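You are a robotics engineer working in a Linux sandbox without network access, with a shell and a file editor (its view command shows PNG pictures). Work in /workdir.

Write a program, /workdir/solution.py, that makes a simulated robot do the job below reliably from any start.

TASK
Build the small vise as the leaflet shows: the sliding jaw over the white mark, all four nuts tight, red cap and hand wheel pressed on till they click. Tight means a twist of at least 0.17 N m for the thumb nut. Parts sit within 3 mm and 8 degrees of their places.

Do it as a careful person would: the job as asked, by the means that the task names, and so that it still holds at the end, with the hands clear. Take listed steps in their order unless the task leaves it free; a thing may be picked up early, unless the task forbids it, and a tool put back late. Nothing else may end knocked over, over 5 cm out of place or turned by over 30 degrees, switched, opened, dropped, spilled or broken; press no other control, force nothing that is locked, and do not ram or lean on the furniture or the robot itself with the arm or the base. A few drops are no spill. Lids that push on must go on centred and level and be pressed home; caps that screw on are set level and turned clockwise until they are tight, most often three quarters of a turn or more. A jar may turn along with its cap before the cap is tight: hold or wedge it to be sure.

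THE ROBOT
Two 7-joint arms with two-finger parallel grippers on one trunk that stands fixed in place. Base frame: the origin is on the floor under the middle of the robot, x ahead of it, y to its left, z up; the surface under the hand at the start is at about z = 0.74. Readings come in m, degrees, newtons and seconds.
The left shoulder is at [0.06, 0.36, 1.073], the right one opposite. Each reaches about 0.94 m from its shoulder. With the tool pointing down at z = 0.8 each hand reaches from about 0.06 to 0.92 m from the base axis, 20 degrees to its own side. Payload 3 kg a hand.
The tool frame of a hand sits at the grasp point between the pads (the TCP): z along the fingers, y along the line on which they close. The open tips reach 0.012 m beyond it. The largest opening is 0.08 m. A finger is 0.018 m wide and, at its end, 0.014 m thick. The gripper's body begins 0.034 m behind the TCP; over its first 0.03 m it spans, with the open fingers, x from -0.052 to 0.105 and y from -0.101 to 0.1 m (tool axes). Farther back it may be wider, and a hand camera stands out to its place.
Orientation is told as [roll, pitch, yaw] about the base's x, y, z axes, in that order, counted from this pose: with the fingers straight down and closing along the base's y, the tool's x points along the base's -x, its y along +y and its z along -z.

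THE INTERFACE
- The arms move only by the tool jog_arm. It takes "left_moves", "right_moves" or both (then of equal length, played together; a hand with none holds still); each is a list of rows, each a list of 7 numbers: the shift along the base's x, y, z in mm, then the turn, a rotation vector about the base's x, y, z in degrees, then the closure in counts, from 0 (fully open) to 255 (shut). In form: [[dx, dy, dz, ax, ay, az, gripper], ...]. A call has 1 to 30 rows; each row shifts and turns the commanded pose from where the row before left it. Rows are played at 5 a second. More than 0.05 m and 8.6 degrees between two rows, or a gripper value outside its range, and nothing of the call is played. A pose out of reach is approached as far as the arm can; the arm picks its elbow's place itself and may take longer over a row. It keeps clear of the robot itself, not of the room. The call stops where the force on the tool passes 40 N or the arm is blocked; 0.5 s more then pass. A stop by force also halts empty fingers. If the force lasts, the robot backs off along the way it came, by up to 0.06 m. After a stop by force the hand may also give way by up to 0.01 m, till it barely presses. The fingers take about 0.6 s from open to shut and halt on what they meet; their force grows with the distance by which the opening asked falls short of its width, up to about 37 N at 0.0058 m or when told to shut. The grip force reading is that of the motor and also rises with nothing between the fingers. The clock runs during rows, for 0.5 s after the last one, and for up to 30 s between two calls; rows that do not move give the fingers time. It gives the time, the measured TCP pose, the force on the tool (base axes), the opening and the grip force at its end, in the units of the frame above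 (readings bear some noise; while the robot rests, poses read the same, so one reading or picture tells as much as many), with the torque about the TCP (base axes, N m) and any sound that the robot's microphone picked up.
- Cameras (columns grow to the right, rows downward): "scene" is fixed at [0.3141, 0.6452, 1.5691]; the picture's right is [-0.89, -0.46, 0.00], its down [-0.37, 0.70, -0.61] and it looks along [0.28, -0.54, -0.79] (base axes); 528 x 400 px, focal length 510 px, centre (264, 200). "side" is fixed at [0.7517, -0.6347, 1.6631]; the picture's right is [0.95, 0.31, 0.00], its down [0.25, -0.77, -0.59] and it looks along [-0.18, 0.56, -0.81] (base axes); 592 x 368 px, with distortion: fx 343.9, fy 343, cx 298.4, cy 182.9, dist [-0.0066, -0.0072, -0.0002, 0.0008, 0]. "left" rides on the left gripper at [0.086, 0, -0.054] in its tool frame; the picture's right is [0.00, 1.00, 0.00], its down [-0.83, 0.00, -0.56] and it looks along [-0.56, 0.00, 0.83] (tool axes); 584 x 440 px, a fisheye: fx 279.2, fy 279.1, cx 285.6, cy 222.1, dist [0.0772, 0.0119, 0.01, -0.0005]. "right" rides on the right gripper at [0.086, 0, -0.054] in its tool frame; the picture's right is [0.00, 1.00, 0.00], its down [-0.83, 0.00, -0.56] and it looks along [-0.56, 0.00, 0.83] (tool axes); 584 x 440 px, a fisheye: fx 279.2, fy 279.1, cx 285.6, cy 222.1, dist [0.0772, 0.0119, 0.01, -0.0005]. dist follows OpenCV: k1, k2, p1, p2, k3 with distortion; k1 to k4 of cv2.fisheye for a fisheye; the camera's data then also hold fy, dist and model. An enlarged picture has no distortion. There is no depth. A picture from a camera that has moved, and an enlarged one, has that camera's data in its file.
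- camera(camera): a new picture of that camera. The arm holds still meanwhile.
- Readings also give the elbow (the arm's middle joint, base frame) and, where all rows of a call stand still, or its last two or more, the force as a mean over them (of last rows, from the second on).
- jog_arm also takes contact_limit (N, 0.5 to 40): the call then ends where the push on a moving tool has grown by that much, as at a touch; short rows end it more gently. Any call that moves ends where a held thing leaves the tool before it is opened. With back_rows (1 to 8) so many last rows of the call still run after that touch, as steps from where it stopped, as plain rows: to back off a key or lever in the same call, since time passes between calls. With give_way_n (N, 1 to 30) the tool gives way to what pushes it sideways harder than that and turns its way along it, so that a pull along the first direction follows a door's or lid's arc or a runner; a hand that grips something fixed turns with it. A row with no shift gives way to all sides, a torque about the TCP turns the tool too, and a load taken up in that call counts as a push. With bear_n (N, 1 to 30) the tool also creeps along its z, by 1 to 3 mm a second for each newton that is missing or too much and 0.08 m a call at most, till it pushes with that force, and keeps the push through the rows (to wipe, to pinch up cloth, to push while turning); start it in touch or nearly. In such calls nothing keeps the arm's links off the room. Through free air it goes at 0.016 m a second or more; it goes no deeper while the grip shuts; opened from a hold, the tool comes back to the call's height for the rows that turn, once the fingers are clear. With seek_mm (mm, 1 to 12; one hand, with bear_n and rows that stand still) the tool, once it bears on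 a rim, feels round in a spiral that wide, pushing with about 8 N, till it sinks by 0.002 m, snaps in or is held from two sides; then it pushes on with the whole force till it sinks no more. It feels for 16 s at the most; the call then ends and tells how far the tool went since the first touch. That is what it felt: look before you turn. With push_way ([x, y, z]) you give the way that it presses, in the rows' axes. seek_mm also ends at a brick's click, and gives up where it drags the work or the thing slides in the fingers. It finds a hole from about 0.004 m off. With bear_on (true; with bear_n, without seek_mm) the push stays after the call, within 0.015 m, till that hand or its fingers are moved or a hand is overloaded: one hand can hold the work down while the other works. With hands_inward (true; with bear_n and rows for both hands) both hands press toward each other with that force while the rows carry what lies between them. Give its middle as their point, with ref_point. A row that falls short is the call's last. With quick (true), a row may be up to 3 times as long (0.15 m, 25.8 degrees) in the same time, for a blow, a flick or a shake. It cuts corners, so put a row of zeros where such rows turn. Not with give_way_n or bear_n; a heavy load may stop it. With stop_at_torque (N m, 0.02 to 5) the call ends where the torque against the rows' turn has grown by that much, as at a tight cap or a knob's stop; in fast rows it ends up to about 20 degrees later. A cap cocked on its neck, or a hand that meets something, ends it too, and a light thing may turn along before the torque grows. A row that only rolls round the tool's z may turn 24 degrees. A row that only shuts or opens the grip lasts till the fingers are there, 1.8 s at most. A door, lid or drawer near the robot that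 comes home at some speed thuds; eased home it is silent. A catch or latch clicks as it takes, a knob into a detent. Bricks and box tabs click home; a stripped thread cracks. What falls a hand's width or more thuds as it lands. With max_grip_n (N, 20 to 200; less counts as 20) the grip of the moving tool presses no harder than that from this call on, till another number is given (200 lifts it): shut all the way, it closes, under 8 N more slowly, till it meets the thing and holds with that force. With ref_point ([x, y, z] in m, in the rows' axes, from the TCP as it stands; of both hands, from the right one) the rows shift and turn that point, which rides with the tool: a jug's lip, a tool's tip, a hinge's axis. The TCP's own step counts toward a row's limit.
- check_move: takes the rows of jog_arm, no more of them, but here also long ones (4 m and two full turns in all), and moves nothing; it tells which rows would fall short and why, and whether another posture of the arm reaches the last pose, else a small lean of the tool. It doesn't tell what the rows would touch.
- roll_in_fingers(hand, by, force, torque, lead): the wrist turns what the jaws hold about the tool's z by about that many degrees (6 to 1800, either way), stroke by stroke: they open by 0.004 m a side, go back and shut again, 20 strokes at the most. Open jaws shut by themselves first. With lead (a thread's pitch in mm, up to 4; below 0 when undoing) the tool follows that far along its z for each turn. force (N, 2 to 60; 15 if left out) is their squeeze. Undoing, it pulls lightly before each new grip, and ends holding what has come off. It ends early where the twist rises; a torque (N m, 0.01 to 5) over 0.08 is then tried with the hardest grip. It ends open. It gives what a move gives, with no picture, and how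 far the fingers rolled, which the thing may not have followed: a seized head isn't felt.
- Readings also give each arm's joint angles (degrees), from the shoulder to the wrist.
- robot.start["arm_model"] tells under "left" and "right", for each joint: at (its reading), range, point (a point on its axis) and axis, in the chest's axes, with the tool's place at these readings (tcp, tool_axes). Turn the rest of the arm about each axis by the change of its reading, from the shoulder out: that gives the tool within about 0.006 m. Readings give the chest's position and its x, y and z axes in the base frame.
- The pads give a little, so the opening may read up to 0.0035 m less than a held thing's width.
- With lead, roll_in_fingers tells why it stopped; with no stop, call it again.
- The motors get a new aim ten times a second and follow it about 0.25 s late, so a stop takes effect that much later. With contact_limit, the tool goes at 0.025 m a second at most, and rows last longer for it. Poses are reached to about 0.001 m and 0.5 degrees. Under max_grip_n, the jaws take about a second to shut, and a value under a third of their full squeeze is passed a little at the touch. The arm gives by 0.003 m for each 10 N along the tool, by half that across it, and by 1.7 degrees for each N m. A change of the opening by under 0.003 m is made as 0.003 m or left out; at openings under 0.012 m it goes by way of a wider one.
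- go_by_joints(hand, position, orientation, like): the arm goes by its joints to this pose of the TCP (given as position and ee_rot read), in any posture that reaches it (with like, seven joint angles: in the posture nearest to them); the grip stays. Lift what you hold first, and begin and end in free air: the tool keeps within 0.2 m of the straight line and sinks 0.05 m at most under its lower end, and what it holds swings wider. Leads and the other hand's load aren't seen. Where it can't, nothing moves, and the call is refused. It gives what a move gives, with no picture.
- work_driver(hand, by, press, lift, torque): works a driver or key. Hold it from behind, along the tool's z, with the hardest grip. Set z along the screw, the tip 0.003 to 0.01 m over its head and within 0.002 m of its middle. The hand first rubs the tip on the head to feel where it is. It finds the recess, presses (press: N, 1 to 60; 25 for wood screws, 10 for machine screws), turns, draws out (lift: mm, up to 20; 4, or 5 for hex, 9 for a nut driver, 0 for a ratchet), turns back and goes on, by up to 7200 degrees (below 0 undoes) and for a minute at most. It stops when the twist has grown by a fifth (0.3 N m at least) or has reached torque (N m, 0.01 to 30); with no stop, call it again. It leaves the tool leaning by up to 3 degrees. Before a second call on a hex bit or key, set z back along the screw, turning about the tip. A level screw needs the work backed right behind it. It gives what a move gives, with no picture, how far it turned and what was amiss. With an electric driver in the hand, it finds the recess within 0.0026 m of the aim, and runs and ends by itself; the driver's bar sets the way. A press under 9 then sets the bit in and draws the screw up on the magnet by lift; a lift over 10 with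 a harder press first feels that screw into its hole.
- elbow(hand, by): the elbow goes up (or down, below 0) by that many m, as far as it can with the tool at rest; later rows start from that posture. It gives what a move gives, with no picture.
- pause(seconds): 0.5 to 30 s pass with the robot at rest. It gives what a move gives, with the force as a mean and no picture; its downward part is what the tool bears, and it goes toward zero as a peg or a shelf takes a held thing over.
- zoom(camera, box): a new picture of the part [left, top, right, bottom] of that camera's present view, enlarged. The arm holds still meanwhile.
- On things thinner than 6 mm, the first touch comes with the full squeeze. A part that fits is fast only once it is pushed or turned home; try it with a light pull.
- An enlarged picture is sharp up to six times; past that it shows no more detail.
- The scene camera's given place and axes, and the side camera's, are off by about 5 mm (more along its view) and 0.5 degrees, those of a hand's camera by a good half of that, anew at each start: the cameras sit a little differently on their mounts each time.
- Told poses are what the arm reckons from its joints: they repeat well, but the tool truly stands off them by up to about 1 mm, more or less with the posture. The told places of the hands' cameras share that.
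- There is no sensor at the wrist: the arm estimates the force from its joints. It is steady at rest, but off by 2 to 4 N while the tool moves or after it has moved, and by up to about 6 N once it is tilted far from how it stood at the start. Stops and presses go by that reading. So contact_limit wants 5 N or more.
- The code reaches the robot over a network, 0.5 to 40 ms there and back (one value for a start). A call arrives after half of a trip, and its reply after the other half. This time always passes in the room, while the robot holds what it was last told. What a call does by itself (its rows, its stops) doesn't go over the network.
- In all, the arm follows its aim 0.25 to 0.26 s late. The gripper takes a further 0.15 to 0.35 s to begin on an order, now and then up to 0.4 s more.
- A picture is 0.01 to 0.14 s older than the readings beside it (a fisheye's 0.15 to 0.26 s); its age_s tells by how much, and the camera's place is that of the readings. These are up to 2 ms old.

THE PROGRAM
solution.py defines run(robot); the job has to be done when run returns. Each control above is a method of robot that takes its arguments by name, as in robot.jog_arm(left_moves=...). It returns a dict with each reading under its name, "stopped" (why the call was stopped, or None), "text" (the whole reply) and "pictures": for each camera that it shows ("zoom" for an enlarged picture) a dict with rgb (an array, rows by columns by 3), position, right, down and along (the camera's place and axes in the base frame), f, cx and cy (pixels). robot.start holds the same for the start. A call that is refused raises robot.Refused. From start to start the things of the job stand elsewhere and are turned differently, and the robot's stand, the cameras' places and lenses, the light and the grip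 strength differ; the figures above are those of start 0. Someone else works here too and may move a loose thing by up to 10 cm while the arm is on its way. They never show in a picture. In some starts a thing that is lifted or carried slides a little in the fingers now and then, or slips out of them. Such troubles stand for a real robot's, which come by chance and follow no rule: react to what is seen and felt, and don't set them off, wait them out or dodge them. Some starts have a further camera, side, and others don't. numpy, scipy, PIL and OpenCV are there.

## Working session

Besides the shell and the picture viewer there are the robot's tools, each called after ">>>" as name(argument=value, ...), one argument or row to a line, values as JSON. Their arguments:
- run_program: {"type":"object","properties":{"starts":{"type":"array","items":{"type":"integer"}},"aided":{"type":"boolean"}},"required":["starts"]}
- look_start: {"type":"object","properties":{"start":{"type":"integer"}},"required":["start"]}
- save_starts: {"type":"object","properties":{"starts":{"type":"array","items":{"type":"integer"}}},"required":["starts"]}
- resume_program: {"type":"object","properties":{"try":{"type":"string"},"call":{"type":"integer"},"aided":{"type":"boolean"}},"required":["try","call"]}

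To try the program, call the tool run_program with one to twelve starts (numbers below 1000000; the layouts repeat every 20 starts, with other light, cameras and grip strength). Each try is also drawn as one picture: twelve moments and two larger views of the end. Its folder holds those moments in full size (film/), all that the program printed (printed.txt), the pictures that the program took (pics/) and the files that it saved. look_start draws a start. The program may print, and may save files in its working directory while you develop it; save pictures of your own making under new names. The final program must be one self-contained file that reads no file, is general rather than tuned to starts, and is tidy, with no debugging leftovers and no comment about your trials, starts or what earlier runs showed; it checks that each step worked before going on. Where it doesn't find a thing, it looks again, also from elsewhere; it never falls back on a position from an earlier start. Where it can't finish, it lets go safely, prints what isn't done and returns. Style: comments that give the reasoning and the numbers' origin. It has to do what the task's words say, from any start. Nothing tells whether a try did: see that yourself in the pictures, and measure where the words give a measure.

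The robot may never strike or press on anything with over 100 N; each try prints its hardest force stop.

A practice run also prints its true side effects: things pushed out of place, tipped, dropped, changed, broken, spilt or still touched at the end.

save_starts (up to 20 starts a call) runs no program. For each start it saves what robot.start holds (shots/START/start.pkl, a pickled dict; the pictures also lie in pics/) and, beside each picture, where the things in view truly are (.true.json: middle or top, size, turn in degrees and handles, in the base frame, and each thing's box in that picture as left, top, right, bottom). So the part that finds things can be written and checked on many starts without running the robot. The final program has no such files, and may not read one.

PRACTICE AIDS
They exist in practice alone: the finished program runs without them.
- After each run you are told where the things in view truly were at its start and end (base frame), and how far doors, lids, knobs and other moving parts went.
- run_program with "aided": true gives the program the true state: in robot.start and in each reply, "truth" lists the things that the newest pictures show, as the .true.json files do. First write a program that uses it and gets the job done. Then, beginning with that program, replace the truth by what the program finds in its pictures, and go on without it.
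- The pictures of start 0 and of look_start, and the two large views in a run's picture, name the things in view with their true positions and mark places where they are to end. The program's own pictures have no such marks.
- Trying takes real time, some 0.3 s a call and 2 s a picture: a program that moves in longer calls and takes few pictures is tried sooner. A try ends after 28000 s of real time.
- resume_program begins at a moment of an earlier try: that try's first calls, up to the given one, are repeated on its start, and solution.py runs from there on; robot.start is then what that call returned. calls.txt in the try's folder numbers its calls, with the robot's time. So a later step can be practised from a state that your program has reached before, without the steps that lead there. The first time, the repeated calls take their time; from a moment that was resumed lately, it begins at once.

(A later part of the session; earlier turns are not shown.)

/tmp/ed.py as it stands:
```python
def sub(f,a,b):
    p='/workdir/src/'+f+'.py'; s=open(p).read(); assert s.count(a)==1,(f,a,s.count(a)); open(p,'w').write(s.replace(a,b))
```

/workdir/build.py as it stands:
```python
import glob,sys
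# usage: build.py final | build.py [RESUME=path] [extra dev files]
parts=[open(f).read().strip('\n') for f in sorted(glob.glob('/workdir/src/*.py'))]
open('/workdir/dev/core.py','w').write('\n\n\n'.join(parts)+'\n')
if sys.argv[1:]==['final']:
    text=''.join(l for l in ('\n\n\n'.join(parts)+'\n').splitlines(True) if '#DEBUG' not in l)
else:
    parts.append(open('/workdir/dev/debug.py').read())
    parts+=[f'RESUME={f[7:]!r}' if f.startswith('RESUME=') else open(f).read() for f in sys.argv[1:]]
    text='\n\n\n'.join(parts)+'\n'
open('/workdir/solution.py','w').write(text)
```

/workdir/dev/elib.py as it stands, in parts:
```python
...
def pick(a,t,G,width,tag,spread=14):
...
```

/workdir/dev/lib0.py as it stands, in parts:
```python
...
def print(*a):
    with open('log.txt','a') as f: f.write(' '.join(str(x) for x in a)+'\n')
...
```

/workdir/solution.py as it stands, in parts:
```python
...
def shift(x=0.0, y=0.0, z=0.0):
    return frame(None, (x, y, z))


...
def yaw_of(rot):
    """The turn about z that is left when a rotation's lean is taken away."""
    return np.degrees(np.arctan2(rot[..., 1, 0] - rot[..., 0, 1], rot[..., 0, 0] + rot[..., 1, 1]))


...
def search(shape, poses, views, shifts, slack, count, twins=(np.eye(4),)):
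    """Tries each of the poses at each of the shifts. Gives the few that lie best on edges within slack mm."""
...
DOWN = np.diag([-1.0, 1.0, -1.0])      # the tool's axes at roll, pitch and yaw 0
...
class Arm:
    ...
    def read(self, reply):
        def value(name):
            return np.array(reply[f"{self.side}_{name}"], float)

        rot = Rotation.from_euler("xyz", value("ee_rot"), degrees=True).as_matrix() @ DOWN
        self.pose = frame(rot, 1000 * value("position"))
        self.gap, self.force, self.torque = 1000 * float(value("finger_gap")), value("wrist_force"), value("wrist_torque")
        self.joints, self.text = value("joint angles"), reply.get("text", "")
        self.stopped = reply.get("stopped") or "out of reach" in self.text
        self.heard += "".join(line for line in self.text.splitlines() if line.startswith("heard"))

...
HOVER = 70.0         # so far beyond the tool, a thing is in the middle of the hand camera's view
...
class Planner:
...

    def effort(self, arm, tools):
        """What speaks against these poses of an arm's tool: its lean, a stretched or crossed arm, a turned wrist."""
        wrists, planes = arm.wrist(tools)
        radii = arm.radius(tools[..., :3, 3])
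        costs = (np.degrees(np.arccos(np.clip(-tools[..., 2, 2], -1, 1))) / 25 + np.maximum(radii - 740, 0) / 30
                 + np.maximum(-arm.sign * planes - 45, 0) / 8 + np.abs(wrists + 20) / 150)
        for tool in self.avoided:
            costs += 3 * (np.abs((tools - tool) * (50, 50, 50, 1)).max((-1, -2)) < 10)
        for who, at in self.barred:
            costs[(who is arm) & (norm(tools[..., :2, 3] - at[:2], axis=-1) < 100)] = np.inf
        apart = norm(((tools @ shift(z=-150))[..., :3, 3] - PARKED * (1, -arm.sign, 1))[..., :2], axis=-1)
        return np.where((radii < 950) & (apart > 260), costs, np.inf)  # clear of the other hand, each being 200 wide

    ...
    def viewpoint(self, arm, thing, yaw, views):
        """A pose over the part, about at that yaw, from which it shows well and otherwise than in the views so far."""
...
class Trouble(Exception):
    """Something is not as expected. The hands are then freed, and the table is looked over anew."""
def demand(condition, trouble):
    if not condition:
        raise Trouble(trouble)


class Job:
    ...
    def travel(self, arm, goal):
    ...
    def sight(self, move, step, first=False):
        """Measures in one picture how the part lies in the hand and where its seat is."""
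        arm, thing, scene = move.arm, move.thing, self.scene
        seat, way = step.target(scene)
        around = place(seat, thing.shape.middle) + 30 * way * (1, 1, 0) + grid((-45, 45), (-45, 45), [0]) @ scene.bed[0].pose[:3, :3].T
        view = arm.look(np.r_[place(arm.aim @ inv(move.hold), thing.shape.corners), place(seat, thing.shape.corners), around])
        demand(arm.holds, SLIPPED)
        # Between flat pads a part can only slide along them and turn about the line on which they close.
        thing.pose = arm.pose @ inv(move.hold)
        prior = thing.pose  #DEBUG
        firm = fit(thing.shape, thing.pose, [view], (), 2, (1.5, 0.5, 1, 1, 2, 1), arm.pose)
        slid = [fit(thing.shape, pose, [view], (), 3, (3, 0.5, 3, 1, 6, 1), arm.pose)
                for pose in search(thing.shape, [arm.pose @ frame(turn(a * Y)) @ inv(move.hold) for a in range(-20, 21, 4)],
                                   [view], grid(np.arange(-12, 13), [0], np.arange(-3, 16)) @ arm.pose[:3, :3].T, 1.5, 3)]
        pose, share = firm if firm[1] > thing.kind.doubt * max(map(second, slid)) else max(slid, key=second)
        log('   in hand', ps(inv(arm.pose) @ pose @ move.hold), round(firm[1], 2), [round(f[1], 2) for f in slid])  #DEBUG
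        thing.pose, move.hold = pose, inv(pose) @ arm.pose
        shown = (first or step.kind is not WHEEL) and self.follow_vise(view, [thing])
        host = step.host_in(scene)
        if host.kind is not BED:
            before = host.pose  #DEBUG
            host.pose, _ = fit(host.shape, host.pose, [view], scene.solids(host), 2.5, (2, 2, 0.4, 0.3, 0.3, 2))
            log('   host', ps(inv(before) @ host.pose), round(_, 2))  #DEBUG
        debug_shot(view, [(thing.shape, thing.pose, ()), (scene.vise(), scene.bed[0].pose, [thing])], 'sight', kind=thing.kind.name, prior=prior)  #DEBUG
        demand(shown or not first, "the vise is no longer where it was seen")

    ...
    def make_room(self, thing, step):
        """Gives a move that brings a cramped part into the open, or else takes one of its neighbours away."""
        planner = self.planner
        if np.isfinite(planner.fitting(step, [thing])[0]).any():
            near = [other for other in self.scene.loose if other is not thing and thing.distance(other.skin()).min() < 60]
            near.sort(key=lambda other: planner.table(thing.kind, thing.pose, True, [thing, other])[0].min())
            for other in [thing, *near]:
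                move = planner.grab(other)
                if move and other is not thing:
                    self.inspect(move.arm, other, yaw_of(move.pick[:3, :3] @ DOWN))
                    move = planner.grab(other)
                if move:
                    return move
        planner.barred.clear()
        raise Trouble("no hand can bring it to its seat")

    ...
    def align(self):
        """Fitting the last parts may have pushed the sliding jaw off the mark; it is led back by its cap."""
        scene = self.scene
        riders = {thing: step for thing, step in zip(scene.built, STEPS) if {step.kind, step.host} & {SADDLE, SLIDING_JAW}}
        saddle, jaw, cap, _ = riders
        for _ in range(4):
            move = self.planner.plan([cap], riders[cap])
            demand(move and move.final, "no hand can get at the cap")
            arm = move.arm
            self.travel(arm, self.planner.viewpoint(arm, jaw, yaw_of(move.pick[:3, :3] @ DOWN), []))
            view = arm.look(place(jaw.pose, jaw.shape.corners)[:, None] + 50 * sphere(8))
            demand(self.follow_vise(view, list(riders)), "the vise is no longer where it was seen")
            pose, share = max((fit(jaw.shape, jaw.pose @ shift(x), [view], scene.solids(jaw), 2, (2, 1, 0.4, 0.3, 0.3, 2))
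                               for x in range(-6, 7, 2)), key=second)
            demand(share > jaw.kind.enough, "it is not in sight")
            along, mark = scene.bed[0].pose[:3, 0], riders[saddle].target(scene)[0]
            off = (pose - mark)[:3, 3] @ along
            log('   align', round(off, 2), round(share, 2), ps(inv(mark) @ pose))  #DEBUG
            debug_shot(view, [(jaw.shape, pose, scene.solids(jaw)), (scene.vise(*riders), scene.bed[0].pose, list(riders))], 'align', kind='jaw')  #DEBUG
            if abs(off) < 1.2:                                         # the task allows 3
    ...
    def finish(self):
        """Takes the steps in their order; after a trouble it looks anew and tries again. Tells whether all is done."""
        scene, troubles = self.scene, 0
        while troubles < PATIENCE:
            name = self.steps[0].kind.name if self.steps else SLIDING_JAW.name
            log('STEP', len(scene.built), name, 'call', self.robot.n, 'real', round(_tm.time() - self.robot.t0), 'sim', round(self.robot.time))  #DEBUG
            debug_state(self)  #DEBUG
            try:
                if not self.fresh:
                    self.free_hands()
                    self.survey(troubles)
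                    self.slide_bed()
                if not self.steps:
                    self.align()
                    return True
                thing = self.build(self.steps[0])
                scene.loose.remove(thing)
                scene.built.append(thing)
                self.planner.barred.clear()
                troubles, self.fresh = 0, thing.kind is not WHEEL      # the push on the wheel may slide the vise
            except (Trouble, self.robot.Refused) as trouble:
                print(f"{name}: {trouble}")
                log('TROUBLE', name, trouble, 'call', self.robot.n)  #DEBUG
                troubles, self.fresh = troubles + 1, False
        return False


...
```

```bash
cd /workdir && cat src/30_vision*; cat /tmp/ed.py; python -c "import pyflakes" ; python -c "import pycodestyle"; grep -h "fingers rolled" runs/026_start*/log.txt | sed 's/[0-9.]\+/N/g' | sort | uniq -c | sort -rn | head
```

```text
# ---------------------------------------------------------------------------------------------
# Seeing: a shape's edges are projected into pictures and drawn onto the edges that show there.
# ---------------------------------------------------------------------------------------------

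BINS = 8             # directions in which edges are told apart while searching

# The materials' hues as log(red / green), log(blue / green), measured against the hand's own grey.
HUES = {"table": [(-0.18, -0.12)], "wood": [(0.14, -0.27), (0.17, -0.35)], "grey": [(-0.02, 0.02)],
        "blue": [(-0.22, 0.48), (-0.5, 0.7)], "denim": [(-0.22, 0.22)], "red": [(0.55, 0.0), (1.0, -0.1)],
        "brass": [(0.02, -0.5), (0.2, -0.58), (0.35, -0.75)], "copper": [(0.33, -0.23), (0.48, -0.4), (0.62, -0.62)]}
MATERIALS = [None, *HUES]
FITTINGS = [MATERIALS.index(name) for name in ("red", "brass", "copper")]
second = itemgetter(1)       # of a pose and how well it matches


def sample(image, uv, how=cv2.INTER_LINEAR):
    """The image's values at pixel places of any shape; zero outside."""
    flat = np.float32(uv).reshape(-1, 2)
    flat = np.r_[flat, np.zeros((-len(flat) % 512 or 512, 2), np.float32)].reshape(-1, 512, 2)
    values = cv2.remap(image, flat, None, how).reshape(-1, *image.shape[2:])
    return values[:uv.size // 2].reshape(*uv.shape[:-1], *image.shape[2:])


class View:
    """An enlarged (so undistorted) picture from a camera at pose, on a hand at tool with fingers gap apart."""

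    def __init__(self, picture, pose, tool, gap, grey):
        self.rgb, self.f, self.grey = picture["rgb"], picture["f"], grey
        self.centre = np.array([picture["cx"], picture["cy"]]) - 0.5    # told from the pixels' corners
        self.pose, self.eye, self.tool, self.gap = pose, pose[:3, 3], tool, gap

    def project(self, points):
        local = unplace(self.pose, points)
        return local[..., :2] / np.maximum(local[..., 2:], 1) * self.f + self.centre

    def scale(self, point):
        """Pixels per mm at that point."""
        return self.f / max(unplace(self.pose, point)[2], 30)

    def covered(self, shape, pose, grow):
        """Where the picture shows the shape's bulk, grown by so much."""
        mask = np.zeros(self.rgb.shape[:2], np.uint8)
        for low, high in [*shape.boxes, *(np.array([(x - r, y - r, a), (x + r, y + r, b)]) for x, y, r, a, b in shape.rods)]:
            corners = place(pose, grid(*np.c_[low - grow, high + grow]))
            cv2.fillConvexPoly(mask, cv2.convexHull(np.int32(self.project(corners))), 1)
        return mask

    @cached_property
    def free(self):
        """Where the picture shows something other than the camera's own hand."""
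        mask = np.zeros(self.rgb.shape[:2], np.uint8)
        mask[3:-3, 3:-3] = 1
        if self.tool is None:
            return mask
        return mask & ~self.covered(hand_shape(round(self.gap), False), self.tool, 0.5)

    def shows(self, points, others=()):
        """Which points are in the picture and not behind the hand or one of the other things."""
        shown = sample(self.free, self.project(points), cv2.INTER_NEAREST) > 0
        if shown.any():
            middle = points[shown].mean(0)
            spread = norm(points[shown] - middle, axis=1).max()
            for thing in others:
                if norm(np.cross(thing.middle - middle, unit(self.eye - middle))) < spread + thing.shape.radius:
                    shown &= ~thing.shape.hides(unplace(thing.pose, points), unplace(thing.pose, self.eye), -1.0)
        return shown

    @cached_property
    def labels(self):
        """The number of the material whose hue is nearest, for each pixel that is not on the hand."""
        light = np.log((cv2.GaussianBlur(np.float32(self.rgb), (0, 0), 1.2) + 4) / np.float32(self.grey + 4))
        cells = np.int32(np.clip((light[..., ::2] - light[..., 1:2]) * 50 + 64.5, 0, 127))
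        hues = np.array([(*hue, k) for k, name in enumerate(HUES, 1) for hue in HUES[name]])
        nearest = norm(grid(*[(np.arange(128) - 64) / 50] * 2)[:, None] - hues[:, :2], axis=2).argmin(1)
        return np.uint8(hues[nearest, 2]).reshape(128, 128)[cells[..., 0], cells[..., 1]] * self.free

    def materials(self, points):
        """The material that shows at each point; 0 where the picture doesn't hold it."""
        return sample(self.labels, self.project(points), cv2.INTER_NEAREST)

    def _gradients(self):
        """Products of the colour gradients."""
        smooth = cv2.GaussianBlur(np.float32(self.rgb), (0, 0), 0.9)
        dx, dy = cv2.Sobel(smooth, -1, 1, 0) / 8, cv2.Sobel(smooth, -1, 0, 1) / 8
        return np.dstack([cv2.transform(product, np.ones((1, 3)) / 3) for product in (dx * dx, dx * dy, dy * dy)])

    @cached_property
    def faintest(self):
        """The faintest edge that stands out from the picture's grain."""
        return 0.6 + 1.6 * float(np.sqrt(np.percentile(self._gradients()[::3, ::3, ::2].sum(2), 30)))

    @cached_property
    def tensor(self):
        return self._gradients() / self.faintest ** 2

    def around(self, middle, radius):
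        """The part of the view that holds that ball; small parts are quick to work on."""
        uv = self.project(middle + radius * sphere(20))
        size = np.array(self.rgb.shape[1::-1])
        low = np.int32(np.clip(uv.min(0) - 8, 0, size - 16))
        high = np.int32(np.clip(uv.max(0) + 8, low + 16, size))
        window = np.s_[low[1]:high[1], low[0]:high[0]]
        cx, cy = self.centre + 0.5 - low
        part = View({"rgb": self.rgb[window], "f": self.f, "cx": cx, "cy": cy}, self.pose, self.tool, self.gap, self.grey)
        part.faintest = self.faintest
        return part

    @staticmethod
    def _across(tensor, nx, ny):
        """The strength of edges with that normal; edges that run another way count as none."""
        across = tensor[..., 0] * nx ** 2 + 2 * tensor[..., 1] * nx * ny + tensor[..., 2] * ny ** 2
        return np.sqrt(np.maximum(across, 0)), across > 0.85 * (tensor[..., 0] + tensor[..., 2])

    def nearest_edges(self, uv, normals, reach):
        """For each place, how far along its normal the likeliest edge lies, and how clear it is (0 to 1)."""
        steps = np.arange(-int(reach) - 2, int(reach) + 3)
        tensor = sample(self.tensor, uv[:, None] + normals[:, None] * steps[:, None], cv2.INTER_CUBIC)
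        strength, parallel = self._across(tensor, normals[:, :1], normals[:, 1:])
        before, here, after = strength[:, :-2], strength[:, 1:-1], strength[:, 2:]
        peaks = (here > before) & (here >= after) & (here > 1) & parallel[:, 1:-1]
        offsets = steps[1:-1] + peaks * 0.5 * (before - after) / np.minimum(before - 2 * here + after, -1e-6)
        odds = peaks * np.sqrt(np.minimum(here, 12)) * np.exp(-0.5 * (offsets / (0.6 * reach)) ** 2)
        best = np.arange(len(uv)), odds.argmax(1)
        return offsets[best], (odds[best] > 0.05) * np.clip(here[best] / 3, 0, 1)

    def edge_maps(self, slack, margin):
        """For each of the BINS normals, how near (within slack pixels) a clear edge is."""
        disc = cv2.getStructuringElement(cv2.MORPH_ELLIPSE, (slack | 1, slack | 1))
        layers = []
        for a in np.arange(BINS) * np.pi / BINS:
            strength, parallel = self._across(self.tensor, np.float32(np.cos(a)), np.float32(np.sin(a)))
            layer = cv2.dilate(np.clip((strength - 1) / 4, 0, 1) * parallel * self.free, disc)
            layers.append(np.pad(np.uint8(255 * cv2.GaussianBlur(layer, (0, 0), 0.4 * slack)), margin))
        return np.array(layers)

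    def outline(self, shape, pose, others=()):
        """The shape's edges that show: points in its own frame, and their normals in the picture."""
        points, tangents = shape.edges(unplace(pose, self.eye))
        shown = self.shows(place(pose, points), others)
        points, tangents = points[shown], tangents[shown]
        along = unit(self.project(place(pose, points + 0.1 * tangents)) - self.project(place(pose, points)))
        return points, along[:, ::-1] * (-1, 1)


def fit(shape, pose, views, others=(), reach=4.0, slack=(10, 10, 10, 15, 15, 15), pivot=None):
    """Draws the shape from pose onto edges up to reach mm off. Gives the pose and the share that matches.

    slack is how far it is expected to shift and turn along and about the axes of pivot. Each of several
    views may also be shifted a little, since their places are only known to about 0.2 degrees."""
    pivot = frame(None, place(pose, shape.middle)) if pivot is None else pivot
    inner = inv(pivot) @ pose
    spread = np.r_[slack, np.repeat([view.f * (0.003 if len(views) > 1 else 1e-6) for view in views], 2)]
    state = np.zeros(len(spread))

    def posed(x):
        return pivot @ frame(turn(x[3:6]), x[:3]) @ inner

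    def matches(share):
        """For every edge point: how its pixel moves with the state, its miss, its clarity, the reach."""
        now = posed(state)
        nudged = [posed(state + 0.01 * step) for step in np.eye(len(state))[:6]]
        for k, view in enumerate(views):
            points, normals = view.outline(shape, now, others)
            pixels = max(1.5, share * reach * view.scale(pivot[:3, 3]))
            uv = view.project(place(now, points))
            slopes = np.zeros((len(points), len(state)))
            slopes[:, :6] = np.array([np.sum((view.project(place(p, points)) - uv) * normals, 1) for p in nudged]).T / 0.01
            slopes[:, 6 + 2 * k:8 + 2 * k] = normals
            misses, clear = view.nearest_edges(uv + state[6 + 2 * k:8 + 2 * k], normals, pixels)
            yield slopes, misses, clear, np.full(len(points), pixels)

    for share in (1, 0.7, 0.45, 0.3, 0.18, 0.1, 0):
        slopes, misses, clear, pixels = (np.concatenate(column) for column in zip(*matches(share)))
        step = np.zeros(len(state))
        for tolerance in (0.8, 0.4, 0.25):                   # reweighted, so that stray edges drop out
            weights = clear / (1 + ((misses - slopes @ step) / (tolerance * pixels)) ** 2) / (1 + 0.6 * pixels) ** 2
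            step = np.linalg.solve(slopes.T @ (slopes * weights[:, None]) + np.diag(spread ** -2.0),
                                   slopes.T @ (weights * misses) - state / spread ** 2)
        state += step
    _, misses, clear, _ = (np.concatenate(column) for column in zip(*matches(0)))
    return posed(state), float(np.sum(clear * np.exp(-0.5 * (misses / 0.9) ** 2)) / (len(misses) + 8))


def search(shape, poses, views, shifts, slack, count, twins=(np.eye(4),)):
    """Tries each of the poses at each of the shifts. Gives the few that lie best on edges within slack mm."""
    poses, middle = np.array(poses), place(poses[0], shape.middle)
    rots, ats = poses[:, :3, :3], poses[:, None, :3, 3]
    scores = np.zeros((len(poses), len(shifts)), np.int32)
    for view in views:
        moves = np.int32(np.round(view.project(middle + shifts) - view.project(middle))).clip(-300, 300)
        margin = 2 * np.abs(moves).max() + 1
        maps = view.edge_maps(int(np.clip(round(slack * view.scale(middle)), 1, 14)), margin)
        ways = np.int32(np.round(6 * unit((view.eye - middle) @ rots)))
        points, tangents = np.array([shape.sketch(*way) for way in ways]).swapaxes(0, 1) @ rots.transpose(0, 2, 1)
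        uv = view.project(points + ats)
        along = view.project(points + ats + 0.1 * tangents) - uv
        bins = np.int32(np.round(np.arctan2(along[..., 0], -along[..., 1]) / np.pi * BINS)) % BINS
        uv = np.int32(np.round(uv)).clip(-(margin // 2) - 1, np.array(view.rgb.shape[1::-1]) + margin // 2) + margin
        cells, steps = np.ravel_multi_index((bins, uv[..., 1], uv[..., 0]), maps.shape), moves @ (1, maps.shape[2])
        for score, row in zip(scores, cells):
            score += maps.take(row[:, None] + steps).sum(0, dtype=np.int32)
    best, corners = [], place_each(poses, shape.corners)
    for _ in range(count):
        k, j = np.unravel_index(scores.argmax(), scores.shape)
        best.append(moved(poses[k], shifts[j]))
        apart = np.min([norm(corners - place(poses[k] @ twin, shape.corners), axis=2).max(1) for twin in twins], 0)
        scores[np.hypot(apart[:, None], norm(shifts - shifts[j], axis=1)) < 3 * slack] = 0
    return best
def sub(f,a,b):
    p='/workdir/src/'+f+'.py'; s=open(p).read(); assert s.count(a)==1,(f,a,s.count(a)); open(p,'w').write(s.replace(a,b))
     72    # N roll_in_fingers fingers rolled: N | strokes: N  
     41    # N roll_in_fingers fingers rolled: N | strokes: N | stopped: the twist at the wrist rose to the torque asked for  Traceback (most recent call last):
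  File "<string>", line 1, in <module>
    import pyflakes
ModuleNotFoundError: No module named 'pyflakes'
Traceback (most recent call last):
  File "<string>", line 1, in <module>
    import pycodestyle
ModuleNotFoundError: No module named 'pycodestyle'
```

```bash
cd /workdir && grep -h "^TROUBLE" runs/026_start*/log.txt | sed 's/ call.*//' | sort | uniq -c | sort -rn; grep -h "^END" runs/026_start*/log.txt; grep -n "# 539 \|# 53[5-9] \|n 53[0-9] \|n 54[0-5] " runs/026_start25/log.txt | cut -c1-300; grep -n "passed\|40 N" runs/026_start25/log.txt runs/026_start28/log.txt | cut -c1-300
```

```text
      9 TROUBLE nut the fingers met something
      5 TROUBLE nut it is no longer where it was seen
      4 TROUBLE nut it has slipped from the fingers
      3 TROUBLE face it has slipped from the fingers
      2 TROUBLE wheel it is no longer where it was seen
      2 TROUBLE nut the fingers did not close on it as planned
      2 TROUBLE nut the arm was stopped on its way
      1 TROUBLE wheel the arm was stopped on its way
      1 TROUBLE wheel it has slipped from the fingers
      1 TROUBLE spindle it has slipped from the fingers
      1 TROUBLE fixed jaw it has slipped from the fingers
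      1 TROUBLE cap the fingers did not close on it as planned
END True real 2422 sim 1592
END True real 2617 sim 1808
END True real 2398 sim 1778
END True real 1974 sim 1499
END True real 2285 sim 1461
END True real 2392 sim 1747
END True real 2770 sim 1962
END True real 2848 sim 2157
END True real 3447 sim 2646
END True real 2760 sim 1661
END True real 2609 sim 1936
END True real 2519 sim 1860
182:   # 539 jog_arm stopped in row 12 (left hand): the force on the tool passed its limit at 40 N (the readings are from after the stop); the commanded pose is now the measured one  
183:  gripped n 542 pos [ 291.2 -301.1  755.2] off [-0.86 -0.51 -0.75] [-0.11  0.07  0.15] F [ 0.6  1.8 -0.3] T [-0.29  0.06 -0.01] gap 23.0
184:  set down n 545 pos [449.7 -86.4 759.7] off [-0.3   0.   -0.12] [ 0.2  -0.08  0.04] F [-1.3  0.7  0.8] T [ 0.03 -0.1   0.1 ] gap 23.0
runs/026_start25/log.txt:182:   # 539 jog_arm stopped in row 12 (left hand): the force on the tool passed its limit at 40 N (the readings are from after the stop); the commanded pose is now the measured one  
runs/026_start28/log.txt:26:   # 213 jog_arm stopped in row 1 (right hand): the force on the tool passed its limit at 41 N (the readings are from after the stop); the commanded pose is now the measured one  
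```

```bash
cd /workdir && sed -n 160,186p runs/026_start25/log.txt | cut -c1-420; echo; sed -n 10,30p runs/026_start28/log.txt | cut -c1-300; ls runs/026_start25/*.pkl | grep state; sed -n 533,543p runs/026_start25/calls.txt
```

```text
   in hand [ 0.15  0.01 -0.11] r[-0.01  0.16 -0.  ] 0.64 [0.64, 0.64, 0.3]
   vise [0.15 0.24 0.32] r[ 0.11 -0.09 -0.16] [0.51, 0.51, 0.49] z 740.3
     pic 31
  lined up n 504 pos [541.5  75.3 817.8] off [ 0.27  0.26 -0.34] [-0.18  0.   -0.08] F [-0.1  0.3  0.8] T [ 0.07  0.07 -0.01] gap 23.4
   # 505 jog_arm stopped in row 3 (right hand): the force on the tool changed by as much as was asked; the commanded pose now lies on the row's line, as far along as the tool got  
  advanced n 506 pos [541.2  75.1 816. ] off [-0.03  0.06  0.66] [-0.18  0.   -0.08] F [ 0.3 -0.6  1.2] T [ 0.15  0.14 -0.03] gap 23.4
   # 507 jog_arm the right tool went since the first touch: [0.0, 0.0, -0.0001] | stopped in row 5 (right hand): it sank and bears again, or is held from two sides; the commanded pose is now the measured one  
  sought n 508 pos [541.2  75.1 815.9] off [-0.28 -0.55 19.52] [-131.03  122.45    0.05] F [ 0.4 -0.3  1.3] T [0.16 0.16 0.  ] gap 23.4
  pulled n 512 pos [540.7  75.6 815.8] off [0.  0.  0.1] [-0.04  0.09 -0.1 ] F [ 4.6  3.5 -7.9] T [0.21 0.16 0.06] gap 23.4
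   # 516 roll_in_fingers fingers rolled: 1080.0 | strokes: 7  
  rolled 2.7 n 516 pos [541.6  75.9 821.1] off [0.12 0.26 8.22] [ -0.47   0.03 179.27] F [ 0.9 -0.4  2.6] T [0.17 0.21 0.01] gap 37.1
   # 518 roll_in_fingers fingers rolled: 1034.0 | strokes: 9 | stopped: the twist at the wrist rose to the torque asked for  
  rolled -0.2 n 518 pos [541.5  75.8 811.1] off [ 0.02  0.16 -1.78] [ -0.27  -0.21 -99.03] F [ 0.7 -0.5  2.6] T [0.17 0.06 0.03] gap 37.0
   # 521 jog_arm stopped in row 6 (right hand): the torque grew by the amount asked; the commanded pose is now the measured one  
  twisted True n 521 pos [541.3  75.7 812.3] off [-0.18  0.06 -0.58] [  0.     0.   -14.13] F [1.9 0.4 2.4] T [ 0.25  0.28 -0.09] gap 23.2
STEP 6 nut call 526 real 1690 sim 1221
   inspect nut moved [ 1.52  0.21 -0.85] axis 0.3 up 179.7 share 0.61
     pic 32
   inspect nut moved [ 1.54  0.02 -0.92] axis 0.2 up 179.9 share 0.64
     pic 33
   settled True [ 292.8  -304.01  754.89] r[178.36  24.13   0.01]
 move left nut REGRASP cost 24.1 w 24 hold [ 0.   -3.5  -1.06] pick [ 292.06 -300.59  755.95] 30 put [450.   -87.   757.16] 40
   # 539 jog_arm stopped in row 12 (left hand): the force on the tool passed its limit at 40 N (the readings are from after the stop); the commanded pose is now the measured one  
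  gripped n 542 pos [ 291.2 -301.1  755.2] off [-0.86 -0.51 -0.75] [-0.11  0.07  0.15] F [ 0.6  1.8 -0.3] T [-0.29  0.06 -0.01] gap 23.0
  set down n 545 pos [449.7 -86.4 759.7] off [-0.3   0.   -0.12] [ 0.2  -0.08  0.04] F [-1.3  0.7  0.8] T [ 0.03 -0.1   0.1 ] gap 23.0
   inspect nut moved [0.33 1.6  0.85] axis 0.4 up 89.7 share 0.01
     pic 34

SURVEY bed[ 508 -121  780]/0/0.71 fittings board[ 502 -437  748]/0/0.86 jaw board[476 111 748]/0/0.77 nut[ 356 -491  748]/1/0.83 nut[ 441 -480  764]/1/0.76 nut[ 478 -558  748]/179/0.71 nut[ 368 -389  751]/45/0.68 cap[ 541 -404  764]/0/0.84 fixed jaw[334 220 765]/32/0.81 keep[634  65 748]/0/0.77 slid
   inspect spindle moved [-0.34  1.29 -0.42] axis 0.4 up 89.9 share 0.43
     pic 1
   inspect spindle moved [-0.35  1.42 -0.65] axis 0.3 up 90.1 share 0.41
     pic 2
   settled True [574.31  48.61 766.34] r[90.01 -1.8  -1.8 ]
 move right spindle final cost 4.5 w 12 hold [  0.   3. -55.] pick [576.51 103.57 769.35] 0 put [ 536.66 -119.03  779.01] 0
  gripped n 201 pos [576.6 103.5 769.8] off [ 0.09 -0.07  0.45] [-0.01  0.2   0.09] F [0.5 0.8 0.4] T [ 0.11 -0.14  0.12] gap 11.5
   in hand [-0.68  0.36 -0.04] r[-0.09 -0.31 -0.37] 0.29 [0.24, 0.39, 0.48]
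   vise [ 1.75 -0.09 -0.41] r[-0.11 -0.16  0.14] [0.72, 0.71, 0.54] z 740.3
     pic 3
   in hand [-0.13  0.08  0.06] r[-0.02 -0.43 -0.01] 0.29 [0.24, 0.2, 0.37]
   vise [-0.1  -0.2  -0.04] r[-0.04 -0.02 -0.05] [0.68, 0.68, 0.45] z 740.3
     pic 4
  lined up n 210 pos [ 539.3 -118.3  797.3] off [0.36 0.31 0.66] [ 0.15  0.08 -0.1 ] F [1.  2.1 0.5] T [-0.22  0.05 -0.01] gap 11.5
  advanced n 212 pos [ 539.  -118.8  775.5] off [-0.04 -0.18 -3.64] [0.13 0.38 0.09] F [1.9 1.1 3.6] T [-0.1   0.12  0.22] gap 11.5
   # 213 jog_arm stopped in row 1 (right hand): the force on the tool passed its limit at 41 N (the readings are from after the stop); the commanded pose is now the measured one  
   vise [-0.41  0.23 -0.04] r[-0.01  0.15 -0.12] [0.8, 0.8, 0.58] z 740.2
   check [0.13 0.2  0.04] -0.2 0.36 rival [ 0.37  0.3  -0.24] 0.34
     pic 5
STEP 1 fixed jaw call 218 real 516 sim 273
runs/026_start25/state101.pkl
runs/026_start25/state185.pkl
runs/026_start25/state212.pkl
runs/026_start25/state254.pkl
runs/026_start25/state303.pkl
runs/026_start25/state321.pkl
runs/026_start25/state411.pkl
runs/026_start25/state526.pkl
runs/026_start25/state596.pkl
runs/026_start25/state628.pkl
runs/026_start25/state655.pkl
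runs/026_start25/state693.pkl
runs/026_start25/state706.pkl
runs/026_start25/state790.pkl
runs/026_start25/state820.pkl
runs/026_start25/state860.pkl
runs/026_start25/state90.pkl
533 1247.4 s jog_arm
534 1248.1 s jog_arm
535 1249.1 s pause
536 1249.1 s zoom
537 1259.3 s jog_arm
538 1260.5 s jog_arm
539 1264.1 s jog_arm
540 1265.2 s pause
541 1266.3 s jog_arm
542 1267.3 s pause
543 1268.8 s jog_arm
```

```bash
cd /workdir && grep -h -o "heard[^|]*" runs/026_start*/log.txt runs/025_start*/log.txt | sed 's/[0-9.]\+/N/g' | sort | uniq -c | sort -rn | head; cp -r src src_026; cat > /tmp/e.py <<'E'
exec(open('/tmp/ed.py').read())
sub('60_plan','''        for tool in self.avoided:
            costs += 3 * (np.abs((tools - tool) * (50, 50, 50, 1)).max((-1, -2)) < 10)
''','''        failures = sum(np.abs((tools - tool) * (50, 50, 50, 1)).max((-1, -2)) < 10 for tool in self.avoided)
        costs += np.where(failures > 1, np.inf, 3 * failures)          # once may be chance, twice is not
''')
sub('70_job','''        planner.barred.clear()
        raise Trouble("no hand can bring it to its seat")''','''        planner.forget()
        raise Trouble("no hand can bring it to its seat")''')
sub('70_job','''                self.planner.barred.clear()
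''','''                self.planner.forget()
''')
sub('60_plan','''    def effort(self, arm, tools):''','''    def forget(self):
        """What has failed is allowed again: for the next part, or when nothing else is left."""
        self.avoided, self.barred = [], []

    def effort(self, arm, tools):''')
sub('70_job','''            demand(move and move.final, "no hand can get at the cap")
            arm = move.arm
            self.travel(arm, self.planner.viewpoint(arm, jaw, yaw_of(move.pick[:3, :3] @ DOWN), []))
''','''            demand(move and move.final, "no hand can get at the cap")
            arm = move.arm
            goal = self.planner.viewpoint(arm, jaw, yaw_of(move.pick[:3, :3] @ DOWN), [])
            self.travel(arm, move.pick @ shift(z=-HOVER) if goal is None else goal)
''')
sub('70_job','''            except (Trouble, self.robot.Refused) as trouble:
''','''            except (Trouble, self.robot.Refused, ValueError, cv2.error) as trouble:    # the last two: useless pictures
''')
E
python /tmp/e.py && python build.py final && cat > /tmp/lint.py <<'E'
import ast,sys,re,collections
src=open('/workdir/solution.py').read(); t=ast.parse(src)
names=collections.Counter()
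for n in ast.walk(t):
    if isinstance(n,ast.Name) and isinstance(n.ctx,ast.Load): names[n.id]+=1
    if isinstance(n,ast.Attribute) and isinstance(n.ctx,ast.Load): names[n.attr]+=1
for n in ast.walk(t):
    if isinstance(n,(ast.FunctionDef,ast.ClassDef)) and not names[n.name] and not n.name.startswith('__'): print('unused def',n.name)
    if isinstance(n,(ast.Import,ast.ImportFrom)):
        for a in n.names:
            if not names[(a.asname or a.name)]: print('unused import',a.name)
    if isinstance(n,ast.Attribute) and isinstance(n.ctx,ast.Store) and not names[n.attr]: print('unused attr',n.attr,n.lineno)
    if isinstance(n,ast.FunctionDef):
        st={x.id for x in ast.walk(n) if isinstance(x,ast.Name) and isinstance(x.ctx,ast.Store)}|{a.arg for a in n.args.args}
        ld={x.id for x in ast.walk(n) if isinstance(x,ast.Name) and isinstance(x.ctx,ast.Load)}
        if st-ld-{'_','self'}: print('unused local',n.name,st-ld-{'_','self'})
for n in t.body:
    if isinstance(n,ast.Assign):
        for x in ast.walk(n.targets[0]):
            if isinstance(x,ast.Name) and not names[x.id]: print('unused const',x.id)
import builtins
defined=set(dir(builtins))|{x.id for x in ast.walk(t) if isinstance(x,ast.Name) and isinstance(x.ctx,ast.Store)}|{x.name for x in ast.walk(t) if isinstance(x,(ast.FunctionDef,ast.ClassDef,ast.ExceptHandler))}|{x.arg for x in ast.walk(t) if isinstance(x,ast.arg)}|{(a.asname or a.name) for x in ast.walk(t) if isinstance(x,(ast.Import,ast.ImportFrom)) for a in x.names}
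print('undefined',{x.id for x in ast.walk(t) if isinstance(x,ast.Name)}-defined)
L=src.split('\n'); print(len(L),'lines; >120:',sum(len(l)>120 for l in L),'>130:',sum(len(l)>130 for l in L),'max',max(map(len,L)))
for i,l in enumerate(L,1):
    if re.search(r'debug|DEBUG|\blog\(|\bst\(|open\(|pickle|layout|trial|start \d|run \d',l): print(i,l)
E
python /tmp/lint.py
```

```text
     43 heard: snap  
      4 heard: thud 
      1 heard: snap 
unused local search {'score'}
unused def run
unused local sight {'share'}
unused attr torque 661
undefined set()
1986 lines; >120: 50 >130: 11 max 161
425 # The materials' hues as log(red / green), log(blue / green), measured against the hand's own grey.
489         light = np.log((cv2.GaussianBlur(np.float32(self.rgb), (0, 0), 1.2) + 4) / np.float32(self.grey + 4))
```

```bash
cd /workdir && cat > /tmp/e.py <<'E'
exec(open('/tmp/ed.py').read())
sub('60_plan','''    def forget(self):
        """What has failed is allowed again: for the next part, or when nothing else is left."""
        self.avoided, self.barred = [], []

''','')
sub('70_job','''                self.planner.forget()
''','''                self.planner.barred.clear()
''')
sub('70_job','''        planner.forget()
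''','''        planner.avoided, planner.barred = [], []                       # what has failed is all that is left to try
''')
sub('40_arm','''        self.gap, self.force, self.torque = 1000 * float(value("finger_gap")), value("wrist_force"), value("wrist_torque")
''','''        self.gap, self.force = 1000 * float(value("finger_gap")), value("wrist_force")
        self.torque = value("wrist_torque")  #DEBUG
''')
sub('70_job','''        pose, share = firm if firm[1] >''','''        pose, _ = firm if firm[1] >''')
E
python /tmp/e.py && python build.py final && cp solution.py /tmp/before_wrap.py && for f in src/*.py; do awk -v f=$f 'length>120 && !/#DEBUG/ {print f":"NR": "$0}' $f; done
```

```text
src/10_geometry.py:242:         hidden = np.any([shape.hides(unplace(pose, points), unplace(pose, eye), -1.0) for shape, pose in self.members], 0)
src/30_vision.py:43:         for low, high in [*shape.boxes, *(np.array([(x - r, y - r, a), (x + r, y + r, b)]) for x, y, r, a, b in shape.rods)]:
src/30_vision.py:104:         part = View({"rgb": self.rgb[window], "f": self.f, "cx": cx, "cy": cy}, self.pose, self.tool, self.gap, self.grey)
src/30_vision.py:167:             slopes[:, :6] = np.array([np.sum((view.project(place(p, points)) - uv) * normals, 1) for p in nudged]).T / 0.01
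src/40_arm.py:116:         return moved(pose, -np.clip(self.radius(pose[:3, 3]) - 420, 0, by) * unit((pose[:3, 3] - self.shoulder) * (1, 1, 0)))
src/50_scene.py:35:             ups = [self.ups[:self.usual], self.ups[self.usual:] + leaning, sphere(70)][stage] if stage == 0 or self.ups[1:] else []
src/50_scene.py:37:                 for yaw in np.arange(0, 360, 360 if self.twins is SPINS and abs(up[2]) == 1 else step * (1 + stage / 2))]
src/50_scene.py:123:     found = [fit(shape, pose, views, others, 1.6 * step, slack) for pose in search(shape, poses, views, shifts, step, 4, kind.twins)]
src/50_scene.py:167:                                                  flags=cv2.INTER_NEAREST | cv2.WARP_INVERSE_MAP) == np.c_[:len(MATERIALS)][..., None]
src/50_scene.py:202:         return [thing for thing in self.bed + self.built + self.loose + self.boards + self.cradles if thing not in without]
src/50_scene.py:240:                         for at, yaw in chart.spots({TABLE: np.float32(chart.hidden & (shares[TABLE + 3]["wood"] < 0.5))},
src/50_scene.py:254:         self.cradles = self.cradles or [Thing(cradle_shape(), thing.pose) for thing in self.loose if thing.kind is SPINDLE]
src/50_scene.py:260:         patches = cv2.morphologyEx(np.uint8((cloth[TABLE + 3] > 0.6) & self.chart.hidden), cv2.MORPH_CLOSE, np.ones((3, 3)))
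src/50_scene.py:261:         _, patches, sizes, _ = cv2.connectedComponentsWithStats(cv2.morphologyEx(patches, cv2.MORPH_OPEN, np.ones((4, 4))))
src/50_scene.py:278:                                                     wanted.count(kind) + (4 if kind.material == "grey" else 2) // (1 + stage))]
src/50_scene.py:283:                     if kind in wanted and share > kind.enough * (1.25, 1.1, 1)[stage] and self.has_room(thing, others, found):
src/50_scene.py:294:         return (thing.middle[2] > TABLE + 3 and all(other.distance(thing.middle[None]) > 0 for other in [*found, *self.boards])
src/50_scene.py:305:         span = np.r_[[6 + min(max(kind.plan) / 6, 14) + 8 * (kind.material == "wood")] * 2, 12 + kind.shape.radius / 8 if kind.ups[1:] or kind is SPINDLE else 0]
src/50_scene.py:317:         pose, share = fit(hint.shape, hint.pose, [view.around(hint.middle, hint.shape.radius + 10) for view in views], known, 4, slack)
src/60_plan.py:34:     SPINDLE: [Pinch((0, 0, z), X, 12, (0, 2), 20, (0, 1, 0), (3 + abs(z + 55) / 10, abs(z + 55) / 10)) for z in (-38, -55, -75, -95)],
src/60_plan.py:42:            Pinch((11, 0, 12), Y, 46, (3, 6, 9)), Pinch((4, 0, 12), Y, 46, (3, 6, 9)), Pinch((1, 0, 12), Y, 56, (3, 6, 9))],
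src/60_plan.py:61:                     tools = np.array([frame(np.c_[np.cross(y, z), y, z] @ turn(pitch * Y), pinch.centre) @ shift(z=-3 - back)
src/60_plan.py:152:         self.avoided, self.barred = [], []                             # tool poses that failed; places an arm didn't reach
src/60_plan.py:173:             costs[room > least] += 0.6 * (5 - self.scene.room(hand_shape(opening), moved(tools[room > least], 3.5 * Z), without)[0])
src/60_plan.py:181:         usable = (usable & np.isfinite(holds.costs))[..., None] & (tools[..., 2, 2] < -0.47)    # leaning 62 degrees at most
src/60_plan.py:186:             crowding[these] = self.crowding(width + (step.spread if step else SPREAD), tools[these], without, 0 if step else 0.6)
src/60_plan.py:194:             for poses in (moved(tools, outward), moved(before, outward), tools @ shift(z=-HOVER), moved(before, RISE * Z)):
src/60_plan.py:205:         return self.table(step.kind, step.target(scene, step.short)[0], holds_of(step.kind).fitting & free, without, step, margin)
src/60_plan.py:242:             return Move(costs[k], self.arms[k[0]], holds.tools[k[1:]], holds.widths[k[1:]], picks[1][k], puts[1][k], final)
src/60_plan.py:302:                         rows.append((8 * skew + (abs(x) + abs(z)) / 5, np.ceil(high - low), tool @ shift(x, (low + high) / 2, z)))
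src/60_plan.py:327:         skin, near = thing.skin()[::10], [other for other in self.scene.solids(thing) if other.distance(thing.middle[None]) < 80]
src/60_plan.py:353:             reached = [[arm.radius(thing.middle) < 780 for arm in self.arms] for thing in self.scene.loose if thing.kind is step.kind]
src/60_plan.py:363:         ways = [way for way in grid(*[np.arange(-250, 251, 25)] * 2, np.arange(-45, 46, 15)) if 4 * abs(way[2]) < norm(way[:2])]
src/60_plan.py:367:             poses = np.array([moved(bed.pose @ frame(turn(s * yaw * Z)), (s * x, s * y, 0)) for s in np.linspace(0, 1, 9)])
src/60_plan.py:374:             costs[np.abs([arm.wrist(a)[0] - arm.wrist(b)[0] for arm, a, b in zip(self.arms, picks[1], puts[1])]) > 120] = np.inf
src/60_plan.py:378:                 best, least = Move(total, self.arms[k[0]], holds.tools[k[1:]], 20, picks[1][k], puts[1][k], False, bed), total
src/70_job.py:44:             ends = [moved(pose, max(floor + height - min(place(pose @ inner, shape.tips)[:, 2].min() for shape, inner in shapes), 0) * Z)
src/70_job.py:48:             clear = min(np.min(self.scene.room(shape, poses @ inner, [move and move.thing], 25)) for shape, inner in shapes)
src/70_job.py:103:             found = [fit(thing.shape, guess, views, others, 3, (2, 2, 2, 4, 4, 6)) for guess in (thing.pose, pose)[:len(views)]]
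src/70_job.py:108:                 match[1] > 0 and scene.has_room(Thing(thing.shape, match[0]), scene.bed + scene.built, set(others) & set(scene.loose))))
src/70_job.py:136:         around = place(seat, thing.shape.middle) + 30 * way * (1, 1, 0) + grid((-45, 45), (-45, 45), [0]) @ scene.bed[0].pose[:3, :3].T
src/70_job.py:137:         view = arm.look(np.r_[place(arm.aim @ inv(move.hold), thing.shape.corners), place(seat, thing.shape.corners), around])
src/70_job.py:144:                 for pose in search(thing.shape, [arm.pose @ frame(turn(a * Y)) @ inv(move.hold) for a in range(-20, 21, 4)],
src/70_job.py:145:                                    [view], grid(np.arange(-12, 13), [0], np.arange(-3, 16)) @ arm.pose[:3, :3].T, 1.5, 3)]
src/70_job.py:220:         """Lines the part up with its seat and puts it in. It may slide in the fingers, so each try begins with a look."""
src/70_job.py:270:         return left < max(2.5, (step.depth - step.short) / 3) and (step.kind not in (CAP, WHEEL) or self.press(arm, way))
src/70_job.py:342:             near = [other for other in self.scene.loose if other is not thing and thing.distance(other.skin()).min() < 60]
src/70_job.py:385:         riders = {thing: step for thing, step in zip(scene.built, STEPS) if {step.kind, step.host} & {SADDLE, SLIDING_JAW}}
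src/70_job.py:395:             pose, share = max((fit(jaw.shape, jaw.pose @ shift(x), [view], scene.solids(jaw), 2, (2, 1, 0.4, 0.3, 0.3, 2))
```

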